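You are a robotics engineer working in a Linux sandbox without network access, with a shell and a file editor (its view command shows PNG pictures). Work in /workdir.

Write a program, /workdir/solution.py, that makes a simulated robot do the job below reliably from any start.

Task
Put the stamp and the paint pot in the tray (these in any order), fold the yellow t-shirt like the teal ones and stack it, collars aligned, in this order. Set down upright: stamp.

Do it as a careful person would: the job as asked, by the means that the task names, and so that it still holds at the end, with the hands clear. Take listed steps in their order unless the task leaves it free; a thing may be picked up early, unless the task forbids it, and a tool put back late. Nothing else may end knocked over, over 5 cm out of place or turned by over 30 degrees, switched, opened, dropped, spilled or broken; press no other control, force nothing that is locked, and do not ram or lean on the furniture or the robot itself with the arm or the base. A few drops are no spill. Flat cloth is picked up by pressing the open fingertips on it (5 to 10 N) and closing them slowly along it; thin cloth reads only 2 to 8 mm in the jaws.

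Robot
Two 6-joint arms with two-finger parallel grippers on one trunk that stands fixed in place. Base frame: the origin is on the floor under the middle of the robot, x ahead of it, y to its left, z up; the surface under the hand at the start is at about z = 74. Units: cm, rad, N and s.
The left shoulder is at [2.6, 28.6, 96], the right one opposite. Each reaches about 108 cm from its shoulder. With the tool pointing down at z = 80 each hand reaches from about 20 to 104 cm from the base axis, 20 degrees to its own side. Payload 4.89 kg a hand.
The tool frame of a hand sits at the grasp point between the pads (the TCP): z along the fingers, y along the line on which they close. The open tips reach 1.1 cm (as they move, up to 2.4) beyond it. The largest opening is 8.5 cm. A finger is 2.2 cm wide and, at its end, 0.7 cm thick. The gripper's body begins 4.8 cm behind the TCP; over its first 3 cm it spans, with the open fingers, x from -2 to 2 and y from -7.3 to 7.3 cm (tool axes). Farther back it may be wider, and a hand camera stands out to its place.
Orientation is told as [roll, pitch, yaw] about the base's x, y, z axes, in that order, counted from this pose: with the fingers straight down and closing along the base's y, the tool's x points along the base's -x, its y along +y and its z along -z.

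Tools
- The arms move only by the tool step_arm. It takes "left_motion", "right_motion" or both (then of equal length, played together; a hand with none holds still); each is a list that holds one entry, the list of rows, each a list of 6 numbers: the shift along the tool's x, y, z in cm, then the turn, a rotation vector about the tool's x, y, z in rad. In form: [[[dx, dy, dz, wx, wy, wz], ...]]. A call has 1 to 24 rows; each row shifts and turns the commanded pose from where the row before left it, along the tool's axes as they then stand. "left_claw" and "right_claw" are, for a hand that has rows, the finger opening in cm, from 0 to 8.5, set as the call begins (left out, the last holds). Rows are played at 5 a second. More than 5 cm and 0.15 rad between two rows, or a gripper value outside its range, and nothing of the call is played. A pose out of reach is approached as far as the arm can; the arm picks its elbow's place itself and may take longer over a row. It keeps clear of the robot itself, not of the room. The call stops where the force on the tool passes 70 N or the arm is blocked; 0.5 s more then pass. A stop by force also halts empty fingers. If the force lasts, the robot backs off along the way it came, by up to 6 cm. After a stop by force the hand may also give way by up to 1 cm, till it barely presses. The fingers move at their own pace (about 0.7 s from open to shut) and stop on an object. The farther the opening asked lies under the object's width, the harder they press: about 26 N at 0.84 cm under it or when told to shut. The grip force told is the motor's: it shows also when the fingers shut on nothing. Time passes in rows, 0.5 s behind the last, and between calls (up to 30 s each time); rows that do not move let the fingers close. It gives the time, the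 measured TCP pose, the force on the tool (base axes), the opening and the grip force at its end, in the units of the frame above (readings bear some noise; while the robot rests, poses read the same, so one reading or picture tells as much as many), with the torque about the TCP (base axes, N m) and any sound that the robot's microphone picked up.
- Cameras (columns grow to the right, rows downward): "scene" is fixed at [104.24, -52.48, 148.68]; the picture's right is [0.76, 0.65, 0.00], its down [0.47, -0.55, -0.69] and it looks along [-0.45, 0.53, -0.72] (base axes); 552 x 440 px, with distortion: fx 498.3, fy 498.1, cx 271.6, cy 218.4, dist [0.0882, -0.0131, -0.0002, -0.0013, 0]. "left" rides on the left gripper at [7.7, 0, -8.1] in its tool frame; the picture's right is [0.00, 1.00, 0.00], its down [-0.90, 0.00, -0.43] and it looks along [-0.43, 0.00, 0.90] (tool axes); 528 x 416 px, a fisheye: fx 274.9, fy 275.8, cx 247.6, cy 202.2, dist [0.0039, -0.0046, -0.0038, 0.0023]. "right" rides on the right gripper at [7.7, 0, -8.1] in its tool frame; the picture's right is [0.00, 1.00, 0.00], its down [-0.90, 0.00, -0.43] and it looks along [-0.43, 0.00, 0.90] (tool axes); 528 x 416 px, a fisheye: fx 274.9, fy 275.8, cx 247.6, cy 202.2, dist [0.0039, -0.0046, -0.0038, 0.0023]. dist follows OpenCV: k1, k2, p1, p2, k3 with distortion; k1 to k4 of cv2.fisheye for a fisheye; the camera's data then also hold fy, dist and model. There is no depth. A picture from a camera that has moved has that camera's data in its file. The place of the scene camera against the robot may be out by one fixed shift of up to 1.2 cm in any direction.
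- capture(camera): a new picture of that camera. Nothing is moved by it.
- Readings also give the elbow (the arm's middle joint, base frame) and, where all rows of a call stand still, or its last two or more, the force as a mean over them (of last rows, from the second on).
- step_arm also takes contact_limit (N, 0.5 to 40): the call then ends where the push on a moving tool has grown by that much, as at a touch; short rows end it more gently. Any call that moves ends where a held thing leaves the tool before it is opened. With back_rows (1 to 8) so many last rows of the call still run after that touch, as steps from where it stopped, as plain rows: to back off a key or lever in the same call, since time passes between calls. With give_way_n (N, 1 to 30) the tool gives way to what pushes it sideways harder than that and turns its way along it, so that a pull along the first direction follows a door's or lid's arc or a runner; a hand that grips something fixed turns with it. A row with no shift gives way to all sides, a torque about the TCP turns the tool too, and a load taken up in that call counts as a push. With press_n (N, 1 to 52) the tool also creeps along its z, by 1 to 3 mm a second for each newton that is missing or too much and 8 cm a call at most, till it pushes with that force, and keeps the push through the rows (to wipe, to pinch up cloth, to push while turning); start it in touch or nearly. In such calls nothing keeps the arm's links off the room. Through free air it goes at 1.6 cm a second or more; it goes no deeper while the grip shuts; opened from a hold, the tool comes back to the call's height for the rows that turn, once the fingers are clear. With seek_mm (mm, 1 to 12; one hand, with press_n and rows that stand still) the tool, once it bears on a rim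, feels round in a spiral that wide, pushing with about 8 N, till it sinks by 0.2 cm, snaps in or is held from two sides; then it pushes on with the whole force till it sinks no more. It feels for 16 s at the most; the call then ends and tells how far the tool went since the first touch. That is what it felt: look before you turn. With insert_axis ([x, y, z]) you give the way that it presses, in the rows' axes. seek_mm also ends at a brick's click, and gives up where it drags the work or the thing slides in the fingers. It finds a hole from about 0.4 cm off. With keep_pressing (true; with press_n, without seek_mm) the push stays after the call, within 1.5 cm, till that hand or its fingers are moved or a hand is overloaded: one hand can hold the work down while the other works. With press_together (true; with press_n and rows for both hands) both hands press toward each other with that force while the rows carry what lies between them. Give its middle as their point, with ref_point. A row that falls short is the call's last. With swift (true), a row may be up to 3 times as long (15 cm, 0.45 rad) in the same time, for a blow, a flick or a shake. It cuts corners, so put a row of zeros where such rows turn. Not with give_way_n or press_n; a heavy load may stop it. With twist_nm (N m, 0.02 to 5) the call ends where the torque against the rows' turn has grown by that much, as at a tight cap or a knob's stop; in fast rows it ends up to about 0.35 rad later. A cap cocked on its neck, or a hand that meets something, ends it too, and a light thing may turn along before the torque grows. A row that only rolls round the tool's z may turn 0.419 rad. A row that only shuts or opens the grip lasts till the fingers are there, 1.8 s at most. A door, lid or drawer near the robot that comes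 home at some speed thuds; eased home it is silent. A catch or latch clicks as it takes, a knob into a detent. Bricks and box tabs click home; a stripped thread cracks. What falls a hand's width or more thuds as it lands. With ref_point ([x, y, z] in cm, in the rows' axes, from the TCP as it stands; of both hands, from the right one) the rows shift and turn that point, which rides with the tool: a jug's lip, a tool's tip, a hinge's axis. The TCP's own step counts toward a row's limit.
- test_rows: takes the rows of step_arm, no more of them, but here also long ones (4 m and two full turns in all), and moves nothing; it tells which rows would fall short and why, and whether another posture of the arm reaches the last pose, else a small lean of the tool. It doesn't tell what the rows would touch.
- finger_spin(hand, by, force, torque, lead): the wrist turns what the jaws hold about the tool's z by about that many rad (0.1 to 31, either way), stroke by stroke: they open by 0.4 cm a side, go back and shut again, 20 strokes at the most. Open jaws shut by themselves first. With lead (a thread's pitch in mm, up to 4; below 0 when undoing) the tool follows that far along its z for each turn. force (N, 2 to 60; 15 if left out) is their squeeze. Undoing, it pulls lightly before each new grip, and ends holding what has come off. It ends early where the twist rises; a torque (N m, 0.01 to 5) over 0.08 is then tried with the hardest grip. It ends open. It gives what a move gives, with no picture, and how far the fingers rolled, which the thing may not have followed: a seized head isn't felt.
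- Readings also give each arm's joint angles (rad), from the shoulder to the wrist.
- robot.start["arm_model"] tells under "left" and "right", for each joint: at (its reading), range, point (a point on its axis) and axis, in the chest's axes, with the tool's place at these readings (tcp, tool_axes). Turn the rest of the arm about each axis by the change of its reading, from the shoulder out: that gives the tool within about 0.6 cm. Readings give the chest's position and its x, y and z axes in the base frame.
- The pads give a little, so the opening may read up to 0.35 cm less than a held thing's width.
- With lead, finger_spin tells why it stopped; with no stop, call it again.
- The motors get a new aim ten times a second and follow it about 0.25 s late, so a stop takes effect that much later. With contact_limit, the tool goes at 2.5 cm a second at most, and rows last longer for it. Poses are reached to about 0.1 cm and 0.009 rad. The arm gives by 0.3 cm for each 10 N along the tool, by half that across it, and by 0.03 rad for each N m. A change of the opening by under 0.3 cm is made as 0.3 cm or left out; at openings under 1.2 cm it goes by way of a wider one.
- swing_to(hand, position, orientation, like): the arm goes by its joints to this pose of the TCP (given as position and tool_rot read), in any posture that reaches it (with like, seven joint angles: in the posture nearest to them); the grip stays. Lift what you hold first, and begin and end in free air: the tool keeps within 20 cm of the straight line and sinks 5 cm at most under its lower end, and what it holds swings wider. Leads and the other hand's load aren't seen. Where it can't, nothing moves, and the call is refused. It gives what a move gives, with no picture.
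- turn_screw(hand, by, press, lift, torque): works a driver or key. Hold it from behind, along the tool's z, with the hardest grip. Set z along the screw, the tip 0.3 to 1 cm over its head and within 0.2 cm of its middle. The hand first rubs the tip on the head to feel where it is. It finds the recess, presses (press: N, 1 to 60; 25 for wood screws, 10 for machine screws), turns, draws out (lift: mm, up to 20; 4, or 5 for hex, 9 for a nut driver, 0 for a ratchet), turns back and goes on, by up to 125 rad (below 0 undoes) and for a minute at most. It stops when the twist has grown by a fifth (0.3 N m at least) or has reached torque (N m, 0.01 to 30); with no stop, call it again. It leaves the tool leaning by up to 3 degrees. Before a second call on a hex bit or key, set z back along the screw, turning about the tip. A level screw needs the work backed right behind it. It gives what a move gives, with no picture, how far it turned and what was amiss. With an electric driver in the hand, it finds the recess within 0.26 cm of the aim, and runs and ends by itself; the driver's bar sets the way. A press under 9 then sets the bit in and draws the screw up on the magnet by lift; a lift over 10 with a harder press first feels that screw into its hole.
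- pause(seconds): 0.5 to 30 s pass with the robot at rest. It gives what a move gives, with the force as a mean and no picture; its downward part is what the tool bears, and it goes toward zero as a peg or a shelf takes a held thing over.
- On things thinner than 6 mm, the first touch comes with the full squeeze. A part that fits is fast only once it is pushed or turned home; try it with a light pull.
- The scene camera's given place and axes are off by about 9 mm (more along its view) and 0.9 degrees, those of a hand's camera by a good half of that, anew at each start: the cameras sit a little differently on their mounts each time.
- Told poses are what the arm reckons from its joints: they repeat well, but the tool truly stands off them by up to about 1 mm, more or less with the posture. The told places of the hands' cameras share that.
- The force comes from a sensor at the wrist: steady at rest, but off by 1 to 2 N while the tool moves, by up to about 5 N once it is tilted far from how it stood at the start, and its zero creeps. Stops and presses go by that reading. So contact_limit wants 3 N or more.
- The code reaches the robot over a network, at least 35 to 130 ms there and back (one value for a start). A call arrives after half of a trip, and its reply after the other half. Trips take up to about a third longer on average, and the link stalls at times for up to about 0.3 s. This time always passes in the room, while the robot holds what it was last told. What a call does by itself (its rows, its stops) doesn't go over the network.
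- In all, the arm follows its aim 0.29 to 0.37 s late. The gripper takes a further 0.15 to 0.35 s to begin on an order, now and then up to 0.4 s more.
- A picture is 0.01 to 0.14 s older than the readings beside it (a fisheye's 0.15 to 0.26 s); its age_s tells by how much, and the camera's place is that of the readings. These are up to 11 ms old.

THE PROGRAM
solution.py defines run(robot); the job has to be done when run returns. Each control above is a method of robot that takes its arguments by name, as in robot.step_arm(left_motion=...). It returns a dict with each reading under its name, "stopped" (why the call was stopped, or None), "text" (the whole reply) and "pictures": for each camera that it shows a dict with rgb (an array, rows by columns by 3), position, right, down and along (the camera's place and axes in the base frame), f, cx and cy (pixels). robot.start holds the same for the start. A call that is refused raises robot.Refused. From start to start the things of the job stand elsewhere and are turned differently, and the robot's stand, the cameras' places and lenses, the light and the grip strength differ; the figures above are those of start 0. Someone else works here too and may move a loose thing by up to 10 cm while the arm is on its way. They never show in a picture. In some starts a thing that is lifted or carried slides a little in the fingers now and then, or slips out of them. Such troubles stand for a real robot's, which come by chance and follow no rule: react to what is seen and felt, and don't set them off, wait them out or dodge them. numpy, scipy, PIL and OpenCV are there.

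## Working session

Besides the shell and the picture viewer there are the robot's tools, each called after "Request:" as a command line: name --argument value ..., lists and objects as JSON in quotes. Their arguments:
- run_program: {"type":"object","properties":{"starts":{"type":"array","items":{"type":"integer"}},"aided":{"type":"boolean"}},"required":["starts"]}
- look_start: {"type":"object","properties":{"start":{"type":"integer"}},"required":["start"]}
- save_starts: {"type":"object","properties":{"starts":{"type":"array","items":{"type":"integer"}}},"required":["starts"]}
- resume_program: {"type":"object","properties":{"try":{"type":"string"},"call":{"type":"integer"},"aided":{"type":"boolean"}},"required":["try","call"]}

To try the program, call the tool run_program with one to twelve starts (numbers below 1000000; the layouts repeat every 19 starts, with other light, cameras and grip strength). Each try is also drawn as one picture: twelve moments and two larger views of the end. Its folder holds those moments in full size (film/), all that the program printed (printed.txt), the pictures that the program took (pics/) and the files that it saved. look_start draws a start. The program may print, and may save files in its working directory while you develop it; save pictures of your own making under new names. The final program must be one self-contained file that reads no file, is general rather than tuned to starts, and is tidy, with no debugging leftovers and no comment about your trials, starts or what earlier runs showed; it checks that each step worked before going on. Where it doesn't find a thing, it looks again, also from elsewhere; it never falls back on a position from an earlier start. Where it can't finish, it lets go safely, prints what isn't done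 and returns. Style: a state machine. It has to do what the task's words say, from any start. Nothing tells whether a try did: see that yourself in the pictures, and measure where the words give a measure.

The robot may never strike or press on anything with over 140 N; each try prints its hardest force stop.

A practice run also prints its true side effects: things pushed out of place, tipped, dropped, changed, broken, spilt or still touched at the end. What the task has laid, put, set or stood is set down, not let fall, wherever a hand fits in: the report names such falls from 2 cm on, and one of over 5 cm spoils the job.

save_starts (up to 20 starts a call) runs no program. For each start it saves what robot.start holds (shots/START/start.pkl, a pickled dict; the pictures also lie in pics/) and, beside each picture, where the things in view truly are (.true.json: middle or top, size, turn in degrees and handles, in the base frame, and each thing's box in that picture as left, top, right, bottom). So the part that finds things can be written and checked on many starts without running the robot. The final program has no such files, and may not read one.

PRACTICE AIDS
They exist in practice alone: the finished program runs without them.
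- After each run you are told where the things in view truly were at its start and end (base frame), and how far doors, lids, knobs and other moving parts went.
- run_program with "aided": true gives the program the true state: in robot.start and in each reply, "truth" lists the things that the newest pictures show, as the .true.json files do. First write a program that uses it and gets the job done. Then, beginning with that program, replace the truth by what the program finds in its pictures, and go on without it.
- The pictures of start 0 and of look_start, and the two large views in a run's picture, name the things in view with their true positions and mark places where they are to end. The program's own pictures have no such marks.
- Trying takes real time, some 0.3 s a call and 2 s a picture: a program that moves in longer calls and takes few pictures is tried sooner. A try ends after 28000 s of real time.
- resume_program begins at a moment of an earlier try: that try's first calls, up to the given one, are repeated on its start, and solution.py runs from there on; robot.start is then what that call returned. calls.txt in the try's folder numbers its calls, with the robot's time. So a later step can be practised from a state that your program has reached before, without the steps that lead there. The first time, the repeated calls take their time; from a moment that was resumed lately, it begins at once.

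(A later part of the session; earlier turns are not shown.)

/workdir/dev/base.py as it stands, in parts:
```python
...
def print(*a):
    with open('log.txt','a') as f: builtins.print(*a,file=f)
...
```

View /workdir/viz/a.png

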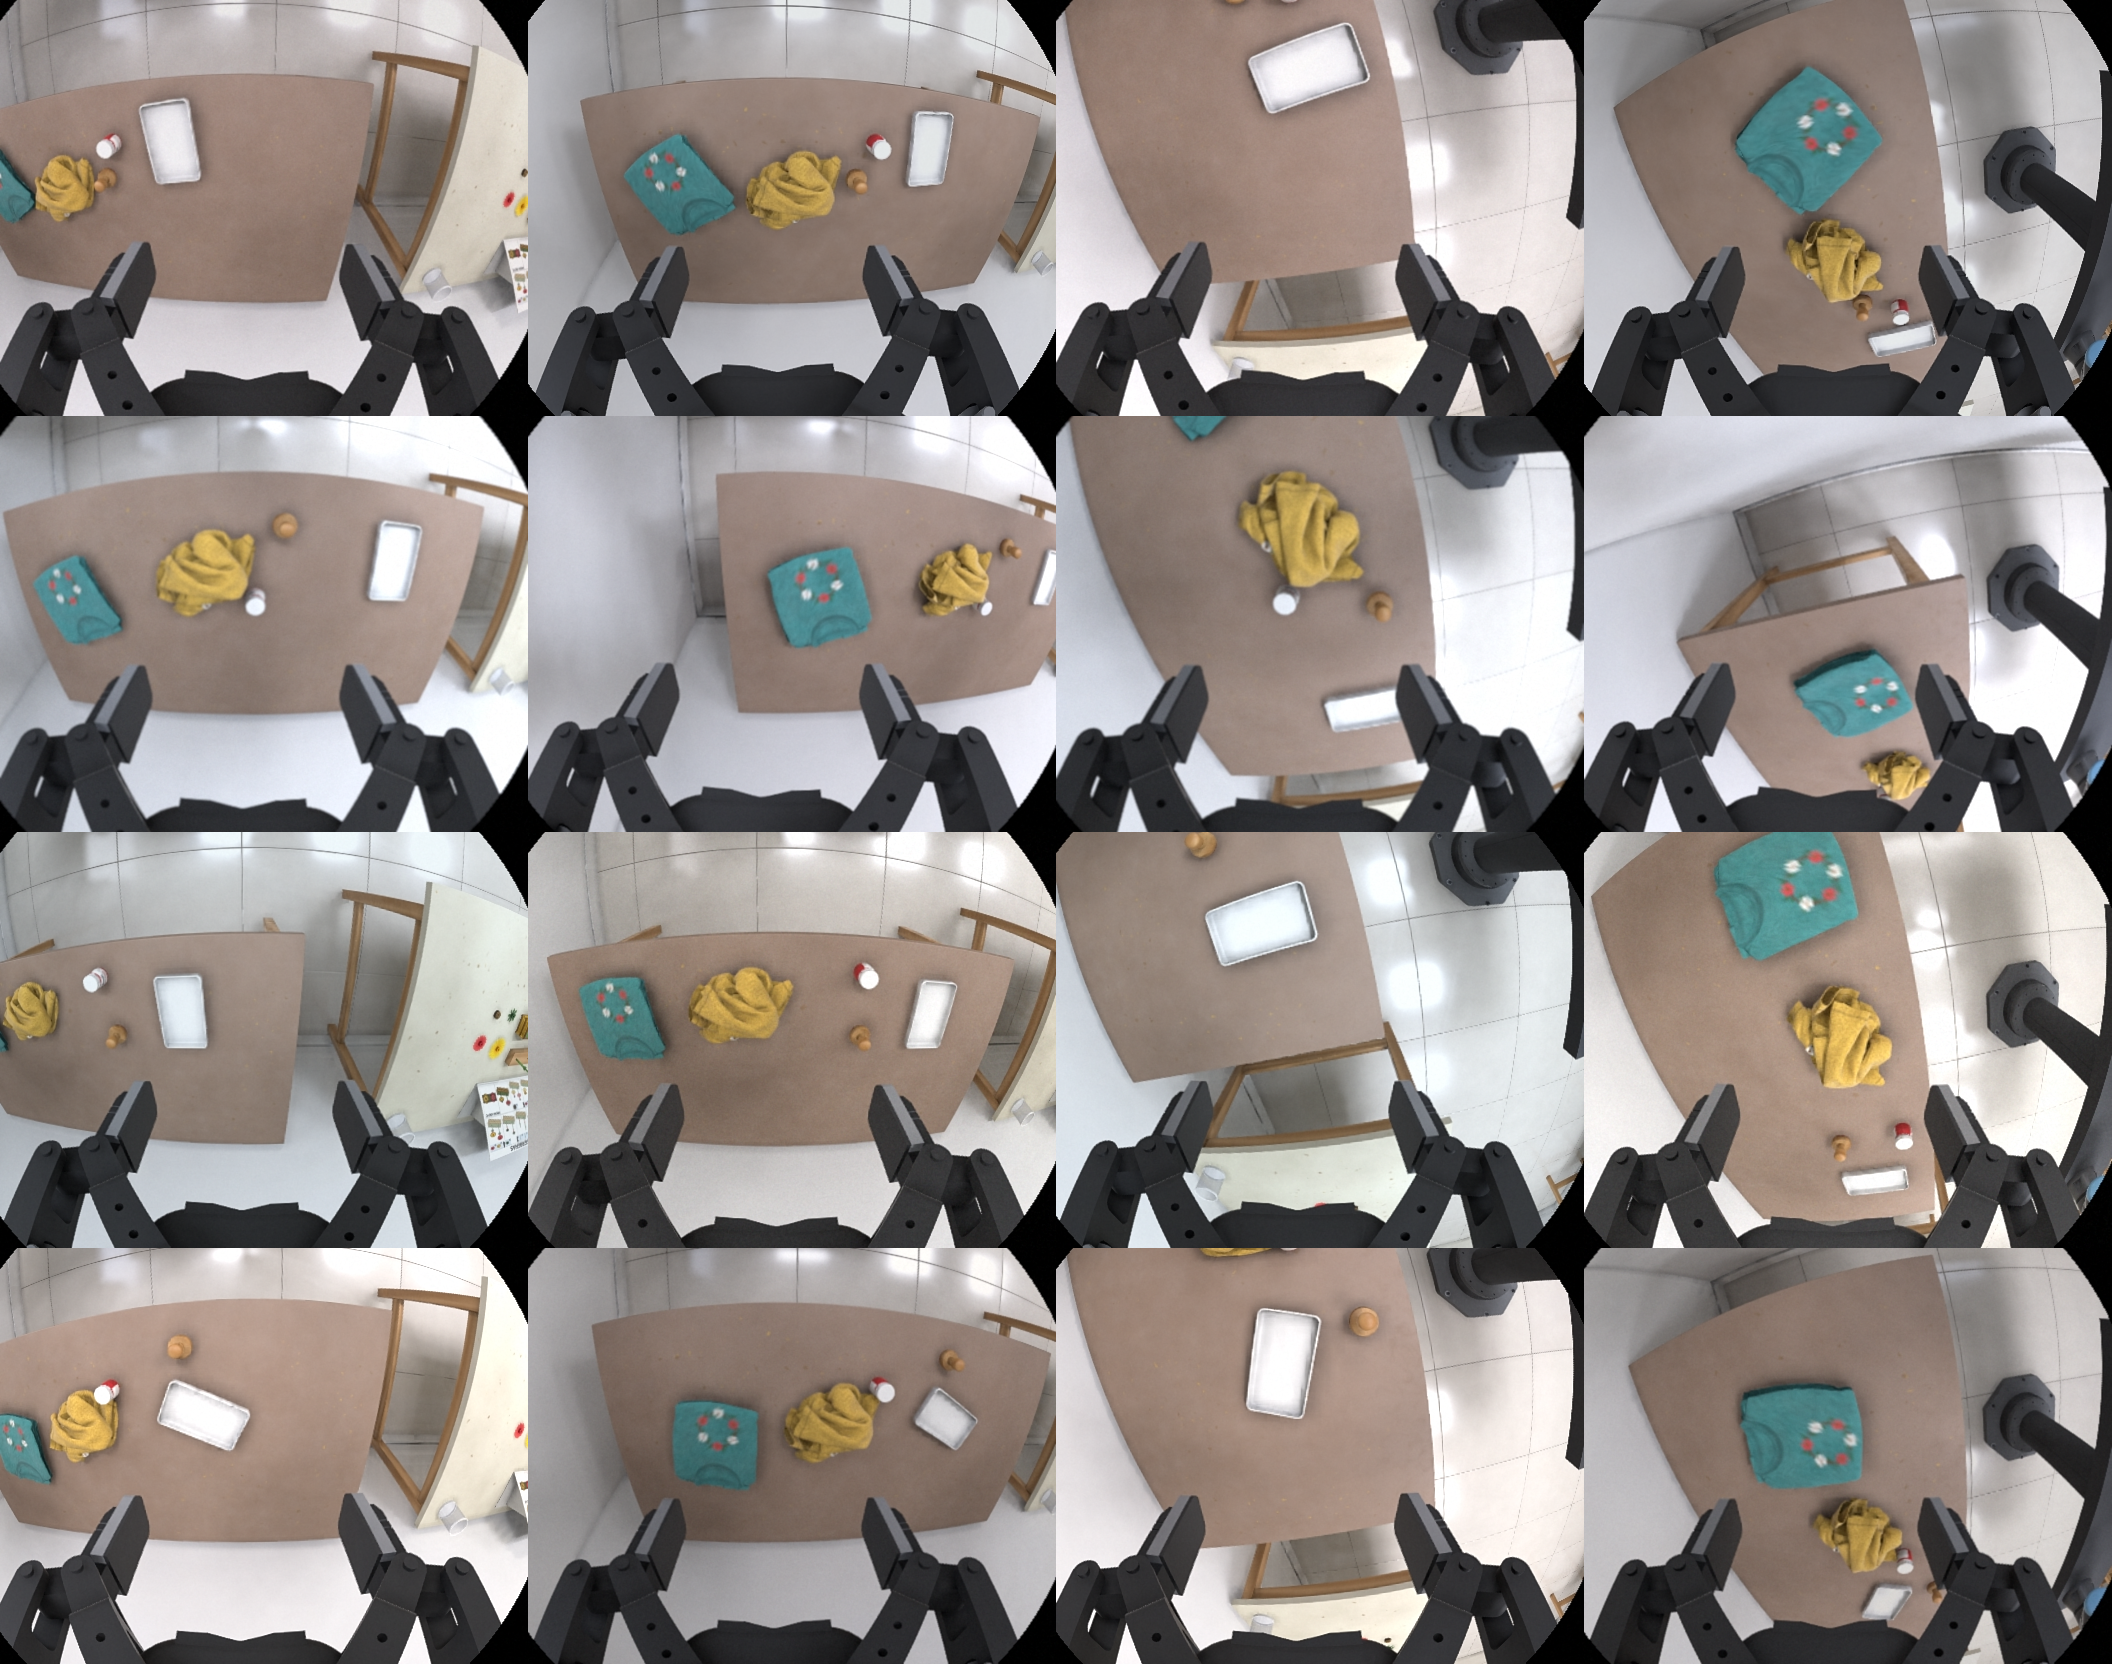

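View /workdir/viz/b.png

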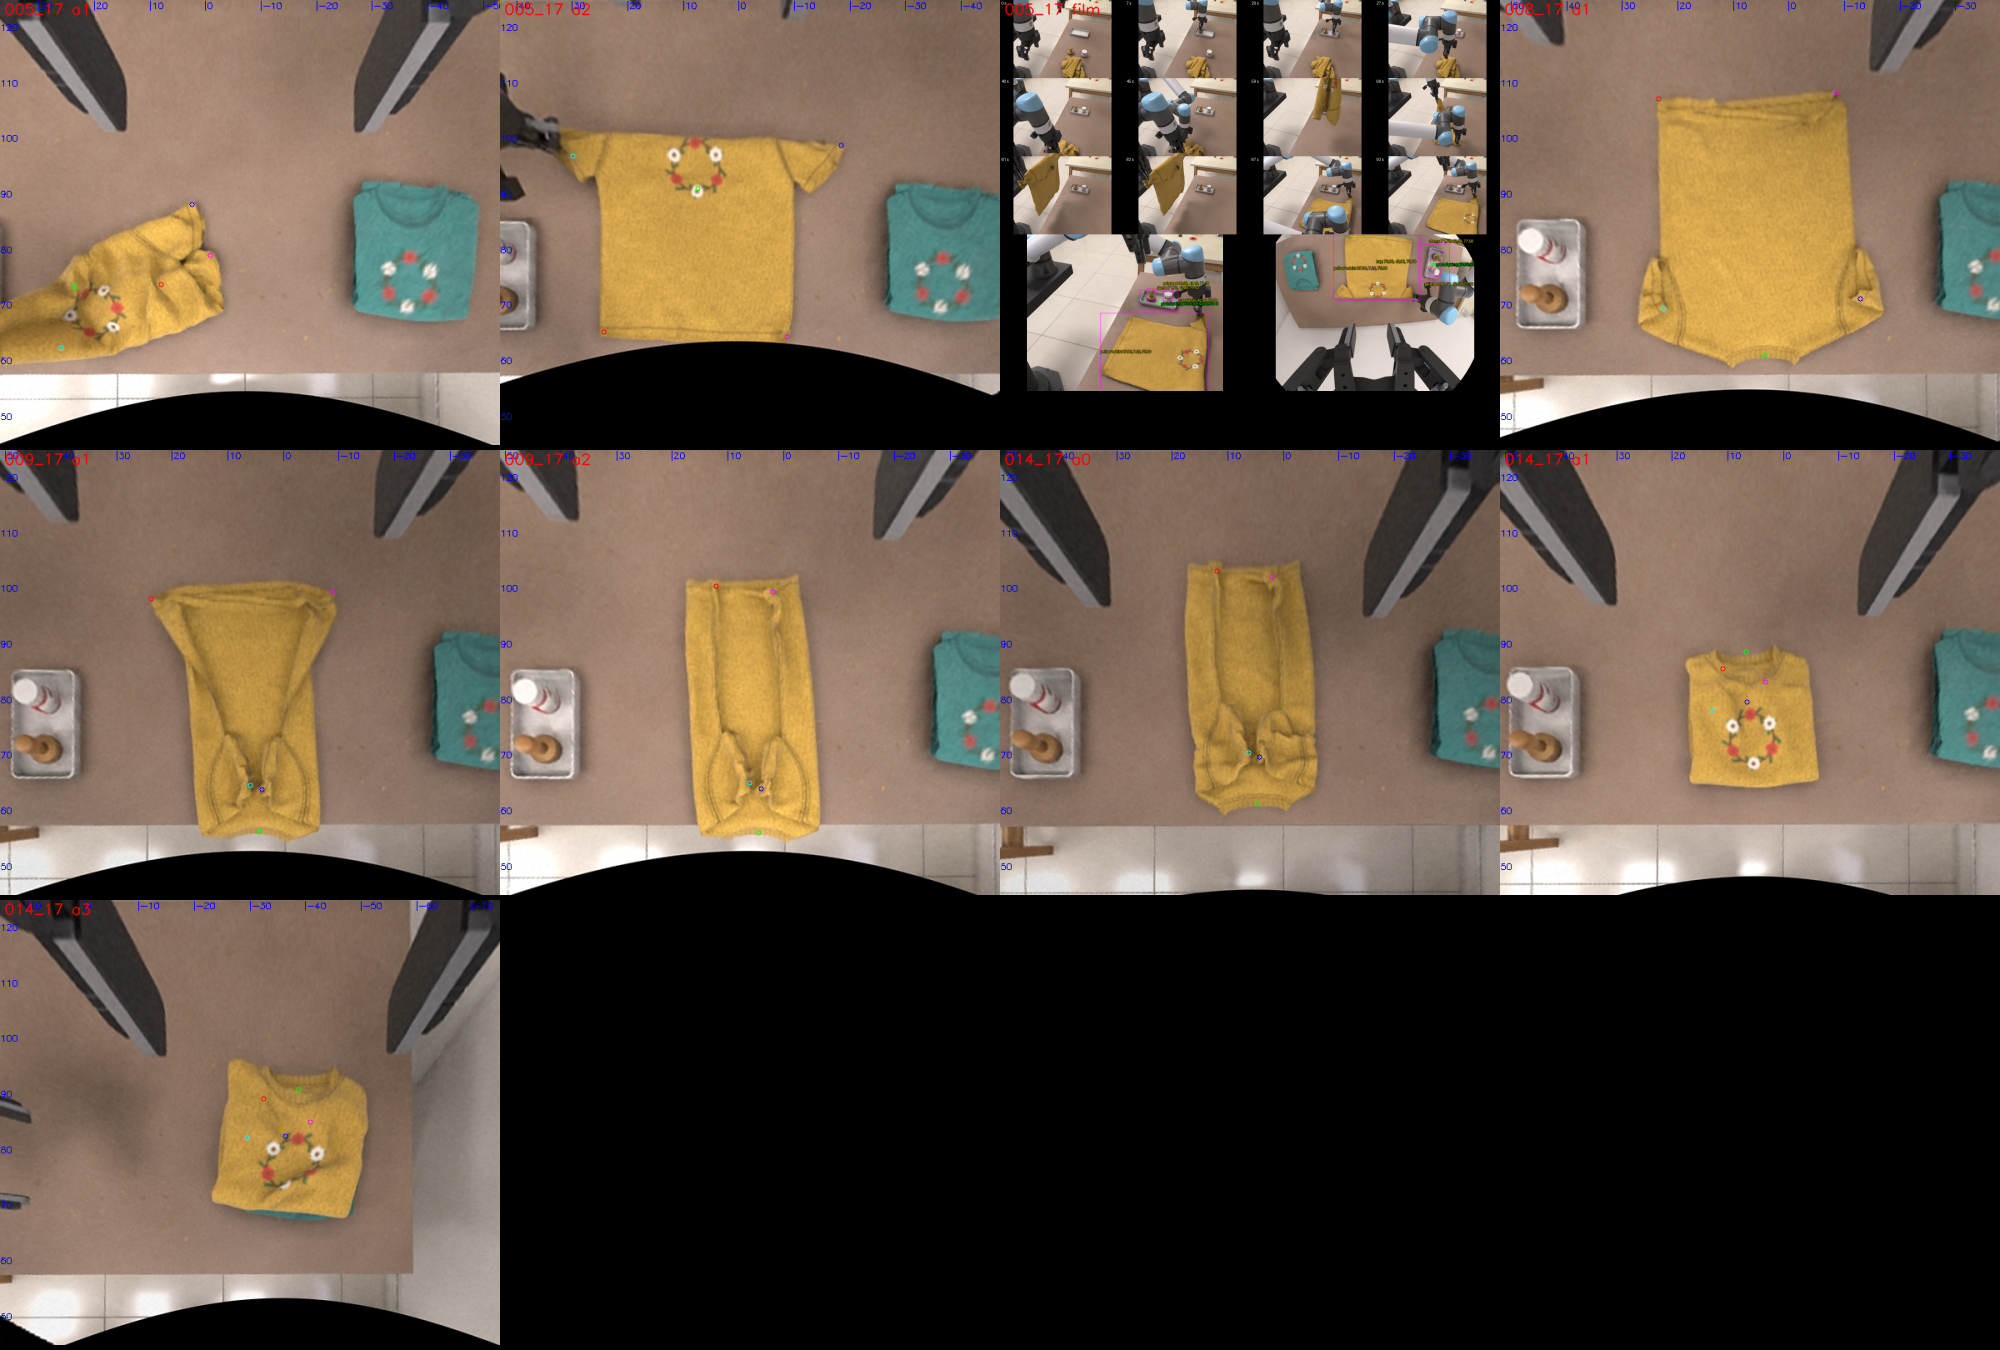

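```bash
cd /workdir; mkdir -p src; cat > src/1_head.py <<'E'
"""Put the stamp and the paint pot in the tray, then fold the yellow t-shirt and stack it.

Lengths are in cm and angles in rad, in the base frame, unless a name says otherwise.
"""
from collections import Counter, namedtuple

import cv2
import numpy as np
from scipy.ndimage import gaussian_filter1d
from scipy.optimize import least_squares, minimize
from scipy.spatial.transform import Rotation

TABLE = 74.0
HANDS = ("left", "right")
SIDE = {"left": 1.0, "right": -1.0}
OTHER = {"left": "right", "right": "left"}
UP = np.array([0.0, 0.0, 1.0])
FINGERS_DOWN = np.diag([-1.0, 1.0, -1.0])


class Setback(Exception):
    """A step did not work; the job looks at the table again and goes on from what it sees."""


# ---------------------------------------------------------------- geometry

def turn(vector):
    return Rotation.from_rotvec(vector).as_matrix()


def direction(angle):
    return np.array([np.cos(angle), np.sin(angle)])


def bearing(vector):
    return np.arctan2(vector[1], vector[0])


def wrap(angle, period=2 * np.pi):
    return (angle + period / 2) % period - period / 2


def length(vectors):
    return np.linalg.norm(vectors, axis=-1)


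def unit(vector):
    return vector / max(length(vector), 1e-9)


def at(xy, z):
    """Points of the plane, raised to the height z."""
    xy = np.asarray(xy, float)[..., :2]
    return np.concatenate([xy, np.broadcast_to(z, xy.shape[:-1])[..., None]], -1)


class Frame:
    """A level frame: an origin and the bearing of its first axis."""

    def __init__(self, origin, angle):
        self.origin, self.angle = np.asarray(origin, float), angle
        self.axes = np.array([direction(angle), direction(angle + np.pi / 2)])

    def world(self, points):
        return self.origin + np.asarray(points, float) @ self.axes

    def local(self, points):
        return (np.asarray(points, float) - self.origin) @ self.axes.T


class Box(Frame):
    """A level rectangle about its frame's origin."""

    def __init__(self, origin, angle, size):
        super().__init__(origin, angle)
        self.size = np.asarray(size, float)

    @classmethod
    def around(cls, points, near=0.0):
        """The smallest box round the points, with its first axis nearest to the bearing `near`."""
        angle = np.radians(cv2.minAreaRect(points.astype(np.float32))[2])
        frame = Frame((0, 0), near + wrap(angle - near, np.pi / 2))
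        low, high = frame.local(points).min(0), frame.local(points).max(0)
        return cls(frame.world((low + high) / 2), frame.angle, high - low)

    def corners(self):
        return self.world(np.array([(1, 1), (1, -1), (-1, -1), (-1, 1)]) * self.size / 2)

    def outside(self, points):
        """How far points lie beyond the sides; below zero within."""
        return (np.abs(self.local(points)) - self.size / 2).max(-1)


class Grid:
    """Square cells over a part of the table; rows run along x and columns along y."""

    def __init__(self, low, high, step):
        self.low, self.step = np.asarray(low, float), step
        axes = [np.arange(a, b, step) for a, b in zip(low, high)]
        self.xy = np.stack(np.meshgrid(*axes, indexing="ij"), -1)

    def fill(self, *polygons):
        mask = np.zeros(self.xy.shape[:2], np.uint8)
        for polygon in polygons:
            cells = (polygon - self.low)[:, ::-1] / self.step
            cv2.fillPoly(mask, [np.round(cells * 16).astype(np.int32)], 1, shift=4)
        return mask > 0

    def read(self, image, points):
        cells = np.round((np.asarray(points) - self.low) / self.step).astype(int)
        cells = np.clip(cells, 0, np.array(image.shape[:2]) - 1)
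        return image[cells[..., 0], cells[..., 1]]

    def depth(self, mask):
        """For each cell of the mask, the distance to its outline."""
        return cv2.distanceTransform(mask.astype(np.uint8), cv2.DIST_L2, 5) * self.step

    def smooth(self, mask, operation, radius):
        size = 2 * int(round(radius / self.step)) + 1
        kernel = cv2.getStructuringElement(cv2.MORPH_ELLIPSE, (size, size))
        return cv2.morphologyEx(mask.astype(np.uint8), operation, kernel) > 0


def blobs(mask):
    """The connected parts of a mask with their holes filled, the largest first."""
    outlines = cv2.findContours(mask.astype(np.uint8), cv2.RETR_EXTERNAL, cv2.CHAIN_APPROX_NONE)[0]
    for outline in sorted(outlines, key=cv2.contourArea, reverse=True):
        yield cv2.drawContours(np.zeros(mask.shape, np.uint8), [outline], 0, 1, -1) > 0


def largest(mask):
    return next(blobs(mask), mask)


E
cat > src/2_view.py <<'E'
# ---------------------------------------------------------------- pictures

class View:
    """A picture of a hand's camera. Colours are log ratios (red/green, green/blue, green),
    counted from those of the table top, which takes out the light and the camera's cast."""

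    def __init__(self, picture, mount, table_colour=None):
        self.picture = picture
        self.focus = np.array([picture["f"], picture["fy"]])
        self.middle = np.array([picture["cx"], picture["cy"]])
        self.remount(mount)
        self.rgb = picture["rgb"].astype(np.float32)
        red, green, blue = np.moveaxis(np.log(cv2.GaussianBlur(self.rgb, (0, 0), 0.7) + 4), -1, 0)
        self.colour = np.stack([red - green, green - blue, green], -1)
        rows, columns = np.indices(green.shape)
        across, down = (columns - self.middle[0]) / self.focus[0], (rows - self.middle[1]) / self.focus[1]
        fingers = (down > 0.55) | ((np.abs(across) > 0.29) & (down > 0.1 + np.maximum(np.abs(across) - 0.5, 0)))
        self.clear = (~fingers & (np.hypot(across, down) < 0.98)).astype(np.float32)
        self.table_colour = self.measure_table_colour(table_colour)
        self.colour -= self.table_colour

    def remount(self, mount):
        """Correct the told camera pose by a shift and a turn in the camera's own axes."""
        axes = np.stack([self.picture[name] for name in ("right", "down", "along")], 1)
        self.place, self.axes = self.picture["position"] + axes @ mount[:3], axes @ turn(mount[3:])

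    def measure_table_colour(self, known):
        if known is None:
            ahead = Grid(self.place[:2] + (12, -25), self.place[:2] + (50, 25), 1.0)
            known = np.median(self.sample(self.colour, at(ahead.xy, TABLE))[self.sees(ahead, TABLE)], axis=0)
        alike = (length(self.colour[..., :2] - known[:2]) < 0.05) & (self.clear > 0)
        return np.median(self.colour[alike], axis=0) if alike.sum() > 3000 else known

    def pixels(self, points):
        x, y, z = np.moveaxis((points - self.place) @ self.axes, -1, 0)
        radius = np.hypot(x, y) + 1e-9
        angle = np.arctan2(radius, z)
        bent = angle * np.polyval([*self.picture["dist"][::-1], 1], np.minimum(angle, 1.3) ** 2)
        return self.middle + self.focus * np.stack([x, y], -1) * (bent / radius)[..., None]

    def ground(self, pixels, z):
        """Where the rays of these pixels meet the level plane at z."""
        flat = (np.asarray(pixels, float) - self.middle) / self.focus
        bent = length(flat)[..., None] + 1e-9
        angle = bent
        for _ in range(4):
            angle = bent / np.polyval([*self.picture["dist"][::-1], 1], angle ** 2)
        rays = np.concatenate([flat / bent * np.sin(angle), np.cos(angle)], -1) @ self.axes.T
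        return self.place[:2] + rays[..., :2] * (z - self.place[2]) / np.minimum(rays[..., 2:], -1e-3)

    def sample(self, image, points):
        pixels = self.pixels(points).astype(np.float32)
        return cv2.remap(image, pixels[..., 0], pixels[..., 1], cv2.INTER_LINEAR)

    def sees(self, grid, z):
        return self.sample(self.clear, at(grid.xy, z)) > 0.99

    def plan(self, kind, grid, z):
        """The cells of the level plane at z that show this kind of colour."""
        return COLOURS[kind](*np.moveaxis(self.sample(self.colour, at(grid.xy, z)), -1, 0)) & self.sees(grid, z)

    def mask(self, kind):
        return COLOURS[kind](*np.moveaxis(self.colour, -1, 0)) & (self.clear > 0)


COLOURS = {
    "table": lambda a, b, light: (np.hypot(a, b) < 0.075) & (np.abs(light) < 0.5),
    "yellow": lambda a, b, light: (b > 0.27) & (a > -0.12) & (a < 0.25 * b + 0.02),
    "teal": lambda a, b, light: (a < -0.4) & (b < 0.05),
    "white": lambda a, b, light: (a < -0.07) & (a > -0.3) & (b < 0.03) & (light > 0.2),
    "red": lambda a, b, light: (a > 0.3) & (b < 0.4 * a),
    "wood": lambda a, b, light: (b > 0.11) & (a > 0.3 * b + 0.01) & (a < 1.1 * b),
}


def outline_points(view, table):
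    """The pixels where the table top ends, found along each of its four sides."""
    found = []
    offsets = np.arange(-3.0, 3.01, 0.1)
    for axis, sign in ((0, -1), (0, 1), (1, -1), (1, 1)):
        half = table.size / 2
        if sign * table.local(view.place[:2])[axis] > half[axis] + 2:
            continue
        stations = np.arange(4 - half[1 - axis], half[1 - axis] - 4, 1.5)
        local = np.zeros((len(stations), len(offsets), 2))
        local[..., axis], local[..., 1 - axis] = sign * (half[axis] + offsets), stations[:, None]
        points = at(table.world(local), TABLE)
        rgb, colour = view.sample(view.rgb, points), view.sample(view.colour, points)
        slope = gaussian_filter1d(rgb.sum(-1), 2.0, axis=1, order=1)
        usable = (view.sample(view.clear, points) > 0.99).all(1) & COLOURS["table"](*colour[:, :6].mean(1).T)
        for row in np.flatnonzero(usable):
            k = 3 + slope[row, 3:-3].argmax()
            before, peak, after = slope[row, k - 1:k + 2]
            if peak > max(8.0, before, after) and length(points[row, k] - view.place) < 90:
                share = 0.5 * (before - after) / (before - 2 * peak + after)
                point = points[row, k] + share * (points[row, k + 1] - points[row, k])
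                found.append([*view.pixels(point), axis, sign, length(point - view.place)])
    return np.reshape(found, (-1, 5))


def calibrate(views):
    """Find the table, and the camera mounts with which all views agree on its outline."""
    grid = Grid((35, -130), (160, 130), 0.5)
    top = np.any([view.plan("table", grid, TABLE) for hand in HANDS for view in views[hand]], axis=0)
    top = largest(grid.smooth(top, cv2.MORPH_OPEN, 4.0))
    if top.sum() * grid.step ** 2 < 2000:
        raise Setback("the table top is not seen")
    rough = Box.around(grid.xy[top])
    local = rough.local(grid.xy[top])
    spans = [np.sort(local[:, axis]) for axis in (0, 1)]
    low, high = np.array([np.polyval(np.polyfit(np.linspace(0, 1, len(s)), s, 1), (0, 1)) for s in spans]).T
    low, high = np.maximum(low, -rough.size / 2), np.minimum(high, rough.size / 2)
    state = np.r_[np.zeros(12), rough.origin, rough.angle, rough.size - 1]
    spread = np.tile([0.4, 0.4, 0.4, 0.007, 0.007, 0.007], 2)

    def unpack(state):
        mounts = dict(zip(HANDS, state[:12].reshape(2, 6)))
        for hand in HANDS:
            for view in views[hand]:
                view.remount(mounts[hand])
        return Box(state[12:14], state[14], state[15:]), mounts

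    def errors(state, outlines):
        table, _ = unpack(state)
        parts = [state[:12] / spread]
        for view, found in outlines:
            axis, sign, distance = found[:, 2].astype(int), found[:, 3], found[:, 4]
            local = table.local(view.ground(found[:, :2], TABLE))[np.arange(len(found)), axis]
            parts.append((sign * local - table.size[axis] / 2) / (0.2 * (distance / 50) ** 2))
        return np.concatenate(parts)

    for scale in (3.0, 0.7):
        table, _ = unpack(state)
        outlines = [(view, outline_points(view, table)) for hand in HANDS for view in views[hand]]
        state = least_squares(errors, state, loss="soft_l1" if scale > 1 else "cauchy", f_scale=scale,
                              x_scale=np.r_[spread, 1, 1, 0.01, 1, 1], args=(outlines,), max_nfev=25).x
    return unpack(state)


E
cat > /tmp/t.py <<'E'
import pickle,sys,time,glob
exec(open('src/1_head.py').read()+open('src/2_view.py').read())
def lid(v,c):
    g=Grid((c[0]-4,c[1]-4),(c[0]+4.05,c[1]+4.05),0.1)
    if not v.sees(g,79.5).all(): return None
    o=v.sample(v.rgb,at(g.xy,79.5)).min(2)
    gx,gy=cv2.Sobel(o,-1,1,0),cv2.Sobel(o,-1,0,1)
    y,x=np.mgrid[-25:26,-25:26]; r=np.hypot(x,y)+1e-6; w=np.exp(-(r-21.5)**2/2)
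    S=cv2.filter2D(np.tanh(gx/60),-1,(-w*x/r).astype(np.float32))+cv2.filter2D(np.tanh(gy/60),-1,(-w*y/r).astype(np.float32))
    i,j=np.unravel_index(S.argmax(),S.shape); return g.xy[i,j]-c[:2]
np.set_printoptions(suppress=True,linewidth=200)
E0=[];E1=[];M={}
for s in range(19):
    D=pickle.load(open(f'data/s{s}.pkl','rb')); T=pickle.load(open(f'data/t{s}.pkl','rb'))
    V={}
    for h in HANDS:
        P=[p for c,p,_,_ in D if c==h]; v=View(P[1],np.zeros(6)); V[h]=[v]+[View(p,np.zeros(6),v.table_colour) for p in P[2:]+P[:1]]
    c=np.array(T['paint pot']['centre'])
    W=[v for h in HANDS for v in V[h] if length(v.place[:2]-c[:2])<40]
    a=[lid(v,c) for v in W]
    t=time.time(); table,m=calibrate({h:V[h][:3] for h in HANDS}); t=time.time()-t
    for h in HANDS:
        for v in V[h]: v.remount(m[h])
    M[s]=(table.origin,table.angle,table.size,m)
    b=[lid(v,c) for v in W]
    a=[length(x) for x in a if x is not None]; b=[length(x) for x in b if x is not None]; E0+=a;E1+=b
    print(s,f'{t:.1f}s',table.origin.round(1),round(table.angle,3),table.size.round(1),m['left'][:3].round(1),np.degrees(m['left'][3:]).round(1),np.round(a,1),np.round(b,1))
print(np.percentile(E0,[50,75,90]),np.percentile(E1,[50,75,90]))
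pickle.dump(M,open('data/cal.pkl','wb'))
E
python3 /tmp/t.py
```

```text
0 0.3s [ 97.7 -10.3] 0.004 [ 69.  128.7] [-0.1 -0.   0.3] [-0.2  0.  -0.7] [1.2 1.7 0.5 1.8] [0.4 0.7 0.7]
1 0.2s [97.2 -8. ] 0.0 [123.5 243. ] [0. 0. 0.] [0. 0. 0.] [1.  1.1 1.2 0.7] [1.  1.1 1.2 0.7]
2 0.3s [ 92.8 -14.5] -0.006 [ 69.4 130.9] [ 0.3 -0.  -0.1] [-0.  -0.5  0.5] [0.6 0.7] [0.2 0.6]
3 0.3s [92.9  5. ] -0.006 [ 69.2 129.2] [ 0.3 -0.2  0.2] [ 0.6 -0.2  0.4] [1.1 1.1] [0.3 0.4]
4 0.4s [100.9  -8.6] -0.023 [121.7 242. ] [0. 0. 0.] [0. 0. 0.] [0.3 0.2 0.2] [0.3 0.2 0.2]
5 0.3s [ 92.8 -13.9] 0.009 [ 69.2 131. ] [ 1.8 -0.9  0.2] [-0.5 -0.9 -0.9] [0.4 0.1] [1.3 0.6]
6 0.3s [97.7 19.9] 0.003 [ 68.8 129.4] [-0.8  0.2 -0.1] [ 0.2  0.1 -0.1] [0.7 0.9 0.9] [0.5 0.5 0.6]
7 0.3s [ 92.9 -14.9] 0.0 [ 69.8 129.9] [-0.4  0.1 -0.1] [-0.1 -0.4  0.1] [0.9 0.7 1.3] [0.2 0.2 0.3]
8 0.4s [92.5 -3.5] 0.01 [ 68.1 130.7] [-0.  -3.1 -0. ] [-0.9  0.1 -0.8] [0.3 0.6] [2.1 1.6]
9 0.3s [97.5 -4.1] 0.005 [ 68.9 130.9] [ 0.1 -1.3 -0. ] [-0.   0.1 -0.8] [0.8 0.5] [1.7 0.6]
10 0.3s [97.9  5.4] 0.003 [ 69.7 130.4] [ 0.3 -1.  -0.1] [-0.5 -0.   0.1] [0.2 0.3] [0.6 0.4]
11 0.3s [102.5 -24.3] 0.011 [ 67.8 127.6] [ 0.  -2.9 -0. ] [-0.5 -0.  -0.5] [0.2 0.3 0.3] [0.8 0.7 1.4]
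12 0.4s [92.6 -4.5] 0.007 [ 68.8 129.7] [ 1.5 -0.8  1.3] [-1.1 -0.6  0.1] [0.8 0.5 1.4 1.4] [0.9 1.6 0.6 0.9]
13 0.3s [102.6  -3.9] 0.007 [ 68.8 130.7] [-0.1 -1.6  0. ] [-0.3  0.8 -0.6] [0.8 0.4 0.7 0.2] [1.4 0.5 0.7 0.8]
14 0.3s [102.8   0.1] 0.001 [ 69.7 130.2] [ 0.3 -0.3 -0. ] [ 0.1  0.1 -0.2] [0.3 0.1 0.2] [0.4 0.5 0.4]
15 0.3s [97.9  5. ] 0.001 [ 69.7 129.8] [0.  0.  0.1] [ 0.1  0.1 -0.3] [0.1 0.1 0.1] [0.1 0.2 0.1]
16 0.4s [93.1 14.5] 0.0 [ 69.9 169. ] [ 0.2  0.2 -0.1] [ 0.1  0.  -0.2] [0.1 0.1 1.5] [0.  0.1]
17 0.4s [93.   5.2] -0.0 [ 69.7 129.6] [-0.3  0.2  1.3] [-0.3 -0.2  0.1] [0.8 0.8] [0.2 0.2]
18 0.3s [98.  0.] -0.001 [ 69.9 130.1] [-0.1 -0.2 -0.1] [-0.1 -0.4 -0. ] [0.6 0.9] [0.  0.1]
[0.60827625 0.92195445 1.23649113] [0.53851648 0.80311289 1.39283883]
```

```bash
cd /workdir; cat > /tmp/v.py <<'E'
import pickle,sys,time,glob
exec(open('src/1_head.py').read()+open('src/2_view.py').read())
M=pickle.load(open('data/cal.pkl','rb')); rows=[]
for s in (1,8,11):
    D=pickle.load(open(f'data/s{s}.pkl','rb')); ims=[]
    table=Box(*M[s][:3])
    for h in HANDS:
        P=[p for c,p,_,_ in D if c==h]; v0=View(P[1],M[s][3][h])
        for p in P[1:3]:
            v=View(p,M[s][3][h],v0.table_colour); im=p['rgb'].copy()
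            im[v.clear==0]//=2
            m=v.mask('table'); im[m,1]//=2
            for q in outline_points(v,table): cv2.circle(im,(int(round(q[0])),int(round(q[1]))),1,(0,255,0),-1)
            ims.append(im); print(s,h,v.table_colour)
    rows.append(np.hstack(ims))
cv2.imwrite('viz/a.png',np.vstack(rows)[...,::-1])
E
python3 /tmp/v.py
```

```text
1 left [0.1631093  0.10534954 4.8297734 ]
1 left [0.16326165 0.10723615 4.7673874 ]
1 right [0.08670044 0.05630875 5.075369  ]
1 right [0.08780766 0.0587883  5.140254  ]
8 left [0.11829519 0.05890799 4.8718276 ]
8 left [0.11640072 0.05734921 4.94911   ]
8 right [0.1264472  0.07713318 4.9694214 ]
8 right [0.12729979 0.07659078 4.8196025 ]
11 left [0.11057186 0.08015299 4.8738832 ]
11 left [0.1073451  0.07808065 4.8719993 ]
11 right [0.15537548 0.11848807 4.860448  ]
11 right [0.15124989 0.11504936 4.9767756 ]
```

View /workdir/viz/a.png

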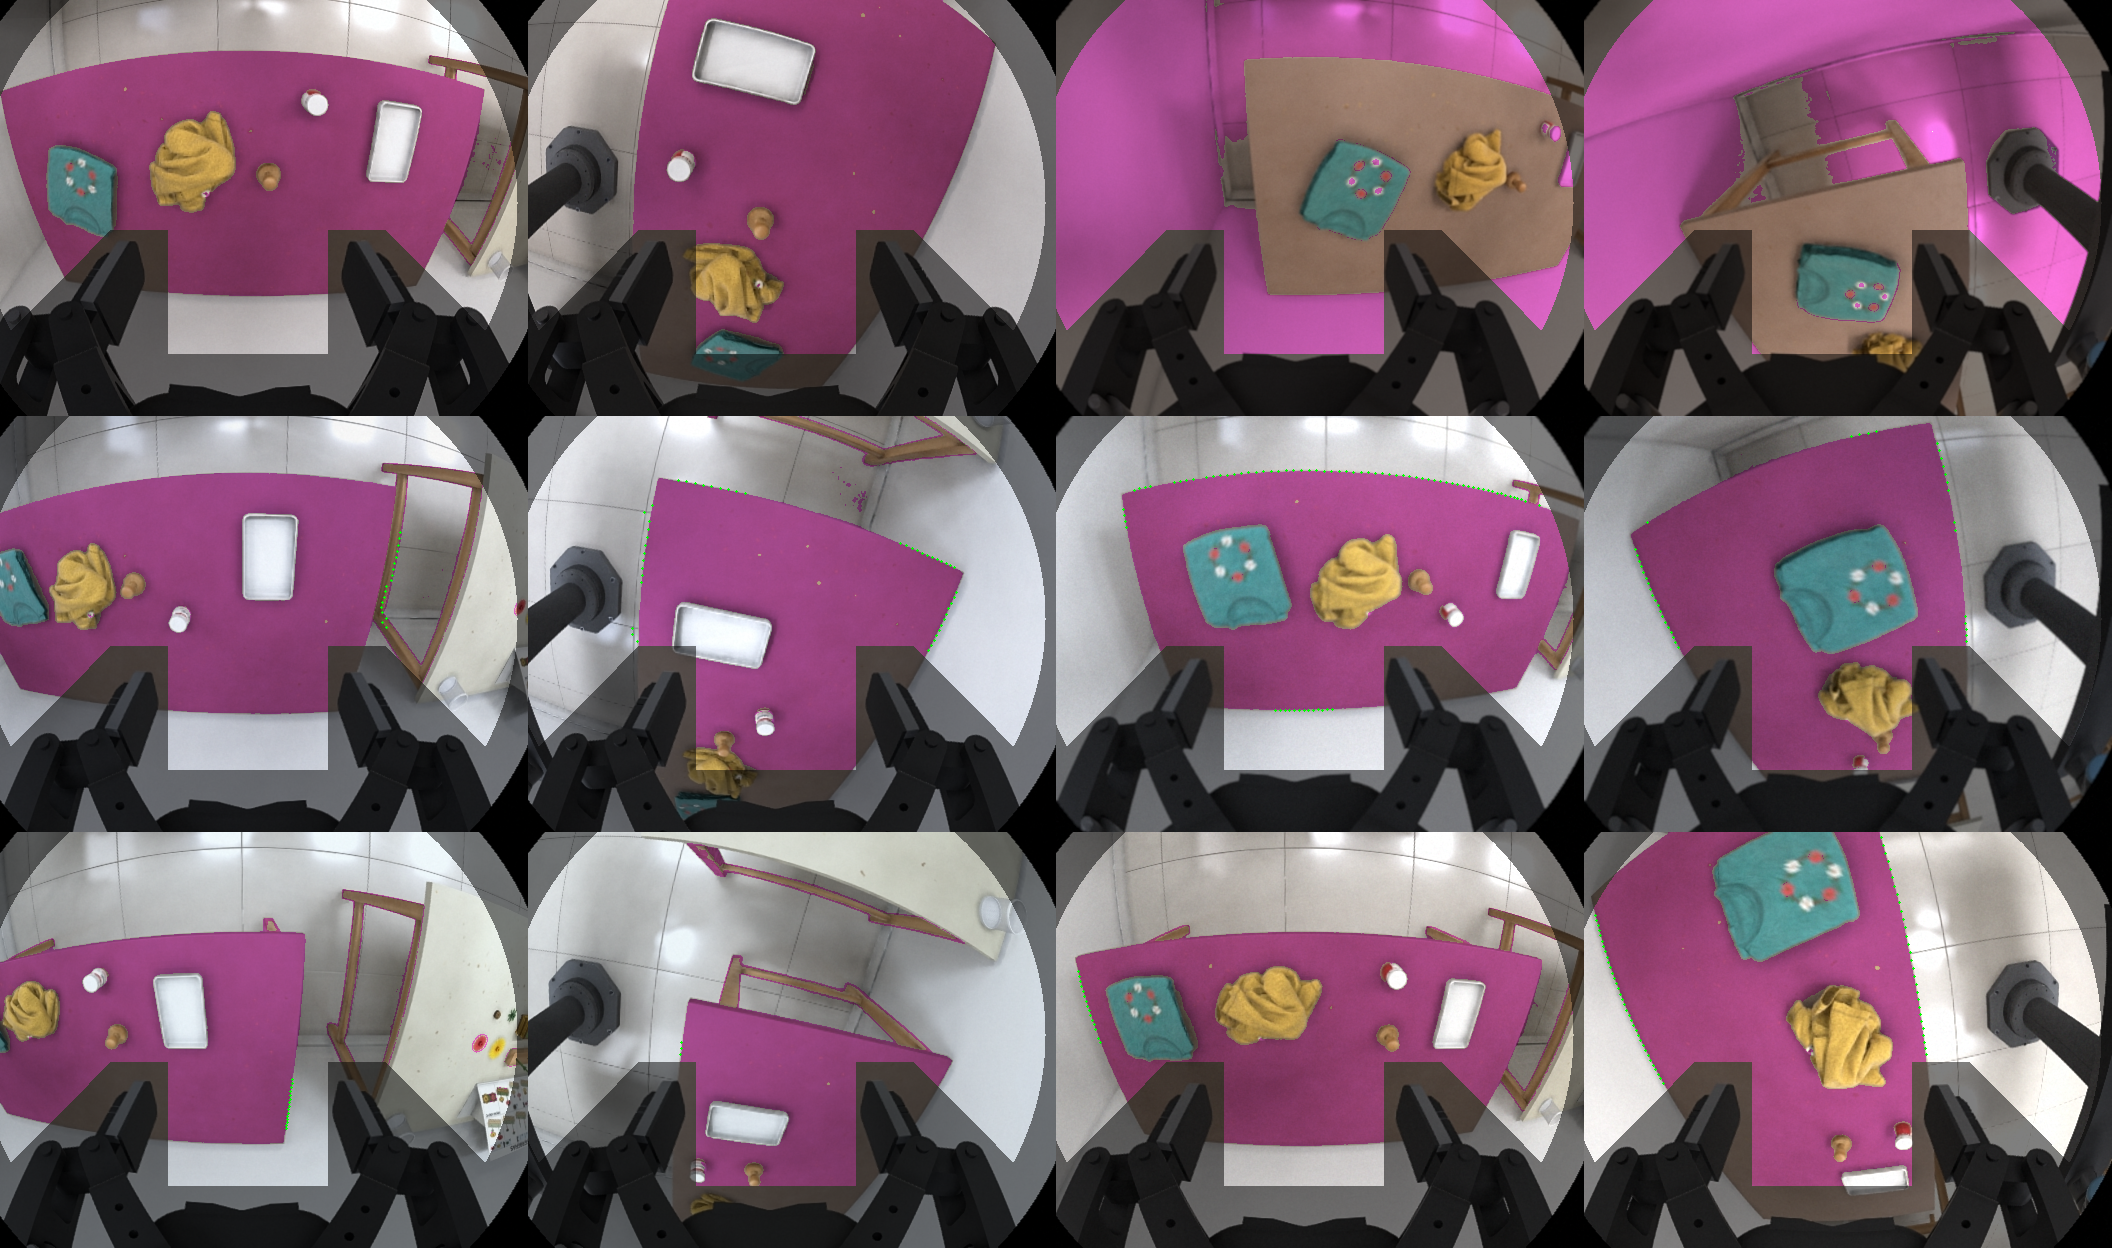

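```bash
cd /workdir; python3 - <<'E'
s=open('src/2_view.py').read()
s=s.replace("""            ahead = Grid(self.place[:2] + (12, -25), self.place[:2] + (50, 25), 1.0)
""","""            ahead = Grid((72, -25), (115, 25), 1.0)
""")
s=s[:s.index('def outline_points')]+'''def table_outline(view):
    """The pixels at which the table top ends, leaving out those where the picture does."""
    kernel = np.ones((7, 7), np.uint8)
    top = largest(cv2.morphologyEx(view.mask("table").astype(np.uint8), cv2.MORPH_OPEN, kernel))
    inner = cv2.erode(view.clear, kernel, borderValue=0) > 0
    rim = top & (cv2.erode(top.astype(np.uint8), np.ones((3, 3), np.uint8)) == 0) & inner
    pixels = np.argwhere(rim)[::2, ::-1].astype(float)
    return pixels[length(view.ground(pixels, TABLE) - view.place[:2]) < 90]


def calibrate(views):
    """Find the table, and the camera mounts with which all views agree on its outline."""
    everyone = [view for hand in HANDS for view in views[hand]]
    outlines = [table_outline(view) for view in everyone]
    points = np.concatenate([view.ground(pixels, TABLE) for view, pixels in zip(everyone, outlines)])
    if len(points) < 300:
        raise Setback("the table top is not seen")
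    low, high = np.percentile(points, (2, 98), axis=0)
    state = np.r_[np.zeros(12), (low + high) / 2, 0.0, high - low]
    spread = np.tile([0.4, 0.4, 0.4, 0.007, 0.007, 0.007], 2)

    def unpack(state):
        mounts = dict(zip(HANDS, state[:12].reshape(2, 6)))
        for hand in HANDS:
            for view in views[hand]:
                view.remount(mounts[hand])
        return Box(state[12:14], state[14], state[15:]), mounts

    def errors(state, firmness):
        table, _ = unpack(state)
        parts = [firmness * state[:12] / spread]
        for view, pixels in zip(everyone, outlines):
            points = view.ground(pixels, TABLE)
            slant = length(at(points, TABLE) - view.place) ** 2 / (view.place[2] - TABLE)
            misses = table.outside(points) / (0.004 * slant)
            parts.append(np.sign(misses) * np.sqrt(np.log1p((misses / firmness) ** 2)))
        return np.concatenate(parts)

    for firmness in (12.0, 4.0, 1.0):
        state = least_squares(errors, state, x_scale=np.r_[spread, 1, 1, 0.01, 1, 1], args=(firmness,),
                              max_nfev=20).x
        table, _ = unpack(state)
        for i, view in enumerate(everyone):
            local = table.local(view.ground(outlines[i], TABLE))
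            axis = (np.abs(local) - table.size / 2).argmax(1)
            sign = np.sign(local[np.arange(len(local)), axis])
            flank = sign * table.local(view.place[:2])[axis] > table.size[axis] / 2 + 2
            outlines[i] = outlines[i][~flank]
    return unpack(state)


'''
open('src/2_view.py','w').write(s)
E
python3 /tmp/t.py
```

```text
0 0.7s [ 97.7 -10. ] 0.003 [ 68.6 129.4] [ 0.1 -0.1  0. ] [-0.6 -0.1 -0.7] [1.2 1.7 0.5 1.8] [0.2 0.4 0.6 0.4]
1 0.5s [93.1 25.2] 0.001 [ 69.6 130.1] [0.3 0.6 0.5] [-0.2  0.2 -0.2] [1.  1.1 1.2 0.7] [0.1 0.1 0.2 0.3]
2 0.4s [ 92.8 -15. ] -0.003 [ 69.3 130.1] [ 0.3 -0.3 -0.7] [-0.2 -0.5  0.3] [0.6 0.7] [0.1 0.2]
3 0.7s [92.8  5.1] -0.005 [ 69.  129.5] [ 0.5 -0.4 -0.2] [ 0.5 -0.4  0.3] [1.1 1.1] [0.3 0.2]
4 0.6s [92.8 25.1] 0.002 [ 69.2 129.7] [ 0.2  0.3 -0. ] [ 0.1 -0.2  0.1] [0.3 0.2 0.2] [0.1 0.1 0. ]
5 0.5s [ 93.  -14.7] 0.002 [ 68.9 129.6] [ 0.2  0.3 -0.3] [-0.1 -0.  -0.1] [0.4 0.1] [0.6 0.4]
6 0.5s [97.9 20.1] 0.003 [ 69.1 130. ] [-0.8  0.1 -1. ] [ 0.1  0.2 -0.3] [0.7 0.9 0.9] [0.4 0.3 0.4]
7 0.6s [ 92.8 -14.8] 0.001 [ 68.8 129.4] [-0.4  0.1  0.2] [-0.2 -0.4  0.2] [0.9 0.7 1.3] [0.2 0.3 0.6]
8 0.4s [92.7 -4.7] 0.003 [ 68.7 129.5] [ 0.1 -0.1 -0. ] [ 0.3  0.  -0.2] [0.3 0.6] [0.3 0.4]
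9 0.5s [97.7 -4.9] -0.0 [ 68.7 129.6] [0.2 0.1 0. ] [-0.1 -0.  -0.5] [0.8 0.5] [0.3 0.2]
10 0.4s [97.9  5.3] 0.001 [ 69.2 130.1] [ 0.4 -0.7 -0.3] [-0.7 -0.1  0.2] [0.2 0.3] [0.4 0.1]
11 1.0s [102.4 -20.1] -0.006 [ 68.  119.3] [ 0.2 -0.1  0.3] [-0.5 -0.1  0.3] [0.2 0.3 0.3] [1.6 1.4]
12 0.5s [92.8 -4.9] 0.001 [ 68.9 129.5] [0.4 0.3 0.5] [-0.6 -0.   0.8] [0.8 0.5 1.4 1.4] [0.1 0.1 0.3 0.2]
13 0.5s [102.9  -4.8] 0.002 [ 68.8 129.4] [ 0.  -0.2 -0. ] [-0.4  0.7 -0.3] [0.8 0.4 0.7 0.2] [0.1 0.4 0.4 0.3]
14 0.5s [102.8   0. ] 0.0 [ 69.2 129.9] [ 0.3 -0.1 -0.2] [-0.1  0.  -0.1] [0.3 0.1 0.2] [0.2 0.4 0.1]
15 0.4s [97.8  5.1] 0.002 [ 69.4 130.2] [ 0.  -0.2 -0.5] [-0.   0.1 -0.3] [0.1 0.1 0.1] [0.3 0.5 0.4]
16 0.5s [93.1 -5.1] -0.0 [ 69.7 130.1] [ 0.2  0.4 -0.4] [0.2 0.  0. ] [0.1 0.1 1.5] [0.1 0.2 0.1]
17 0.6s [93.   5.3] 0.001 [ 69.6 130. ] [-0.2 -0.   0.8] [-0.5 -0.3 -0. ] [0.8 0.8] [0.1 0.1]
18 0.4s [98.   0.2] -0.0 [ 69.6 130.4] [-0.  -0.6 -0.6] [-0.3 -0.5 -0.1] [0.6 0.9] [0.2 0.4]
[0.60827625 0.92195445 1.23649113] [0.28284271 0.37041635 0.52589589]
```

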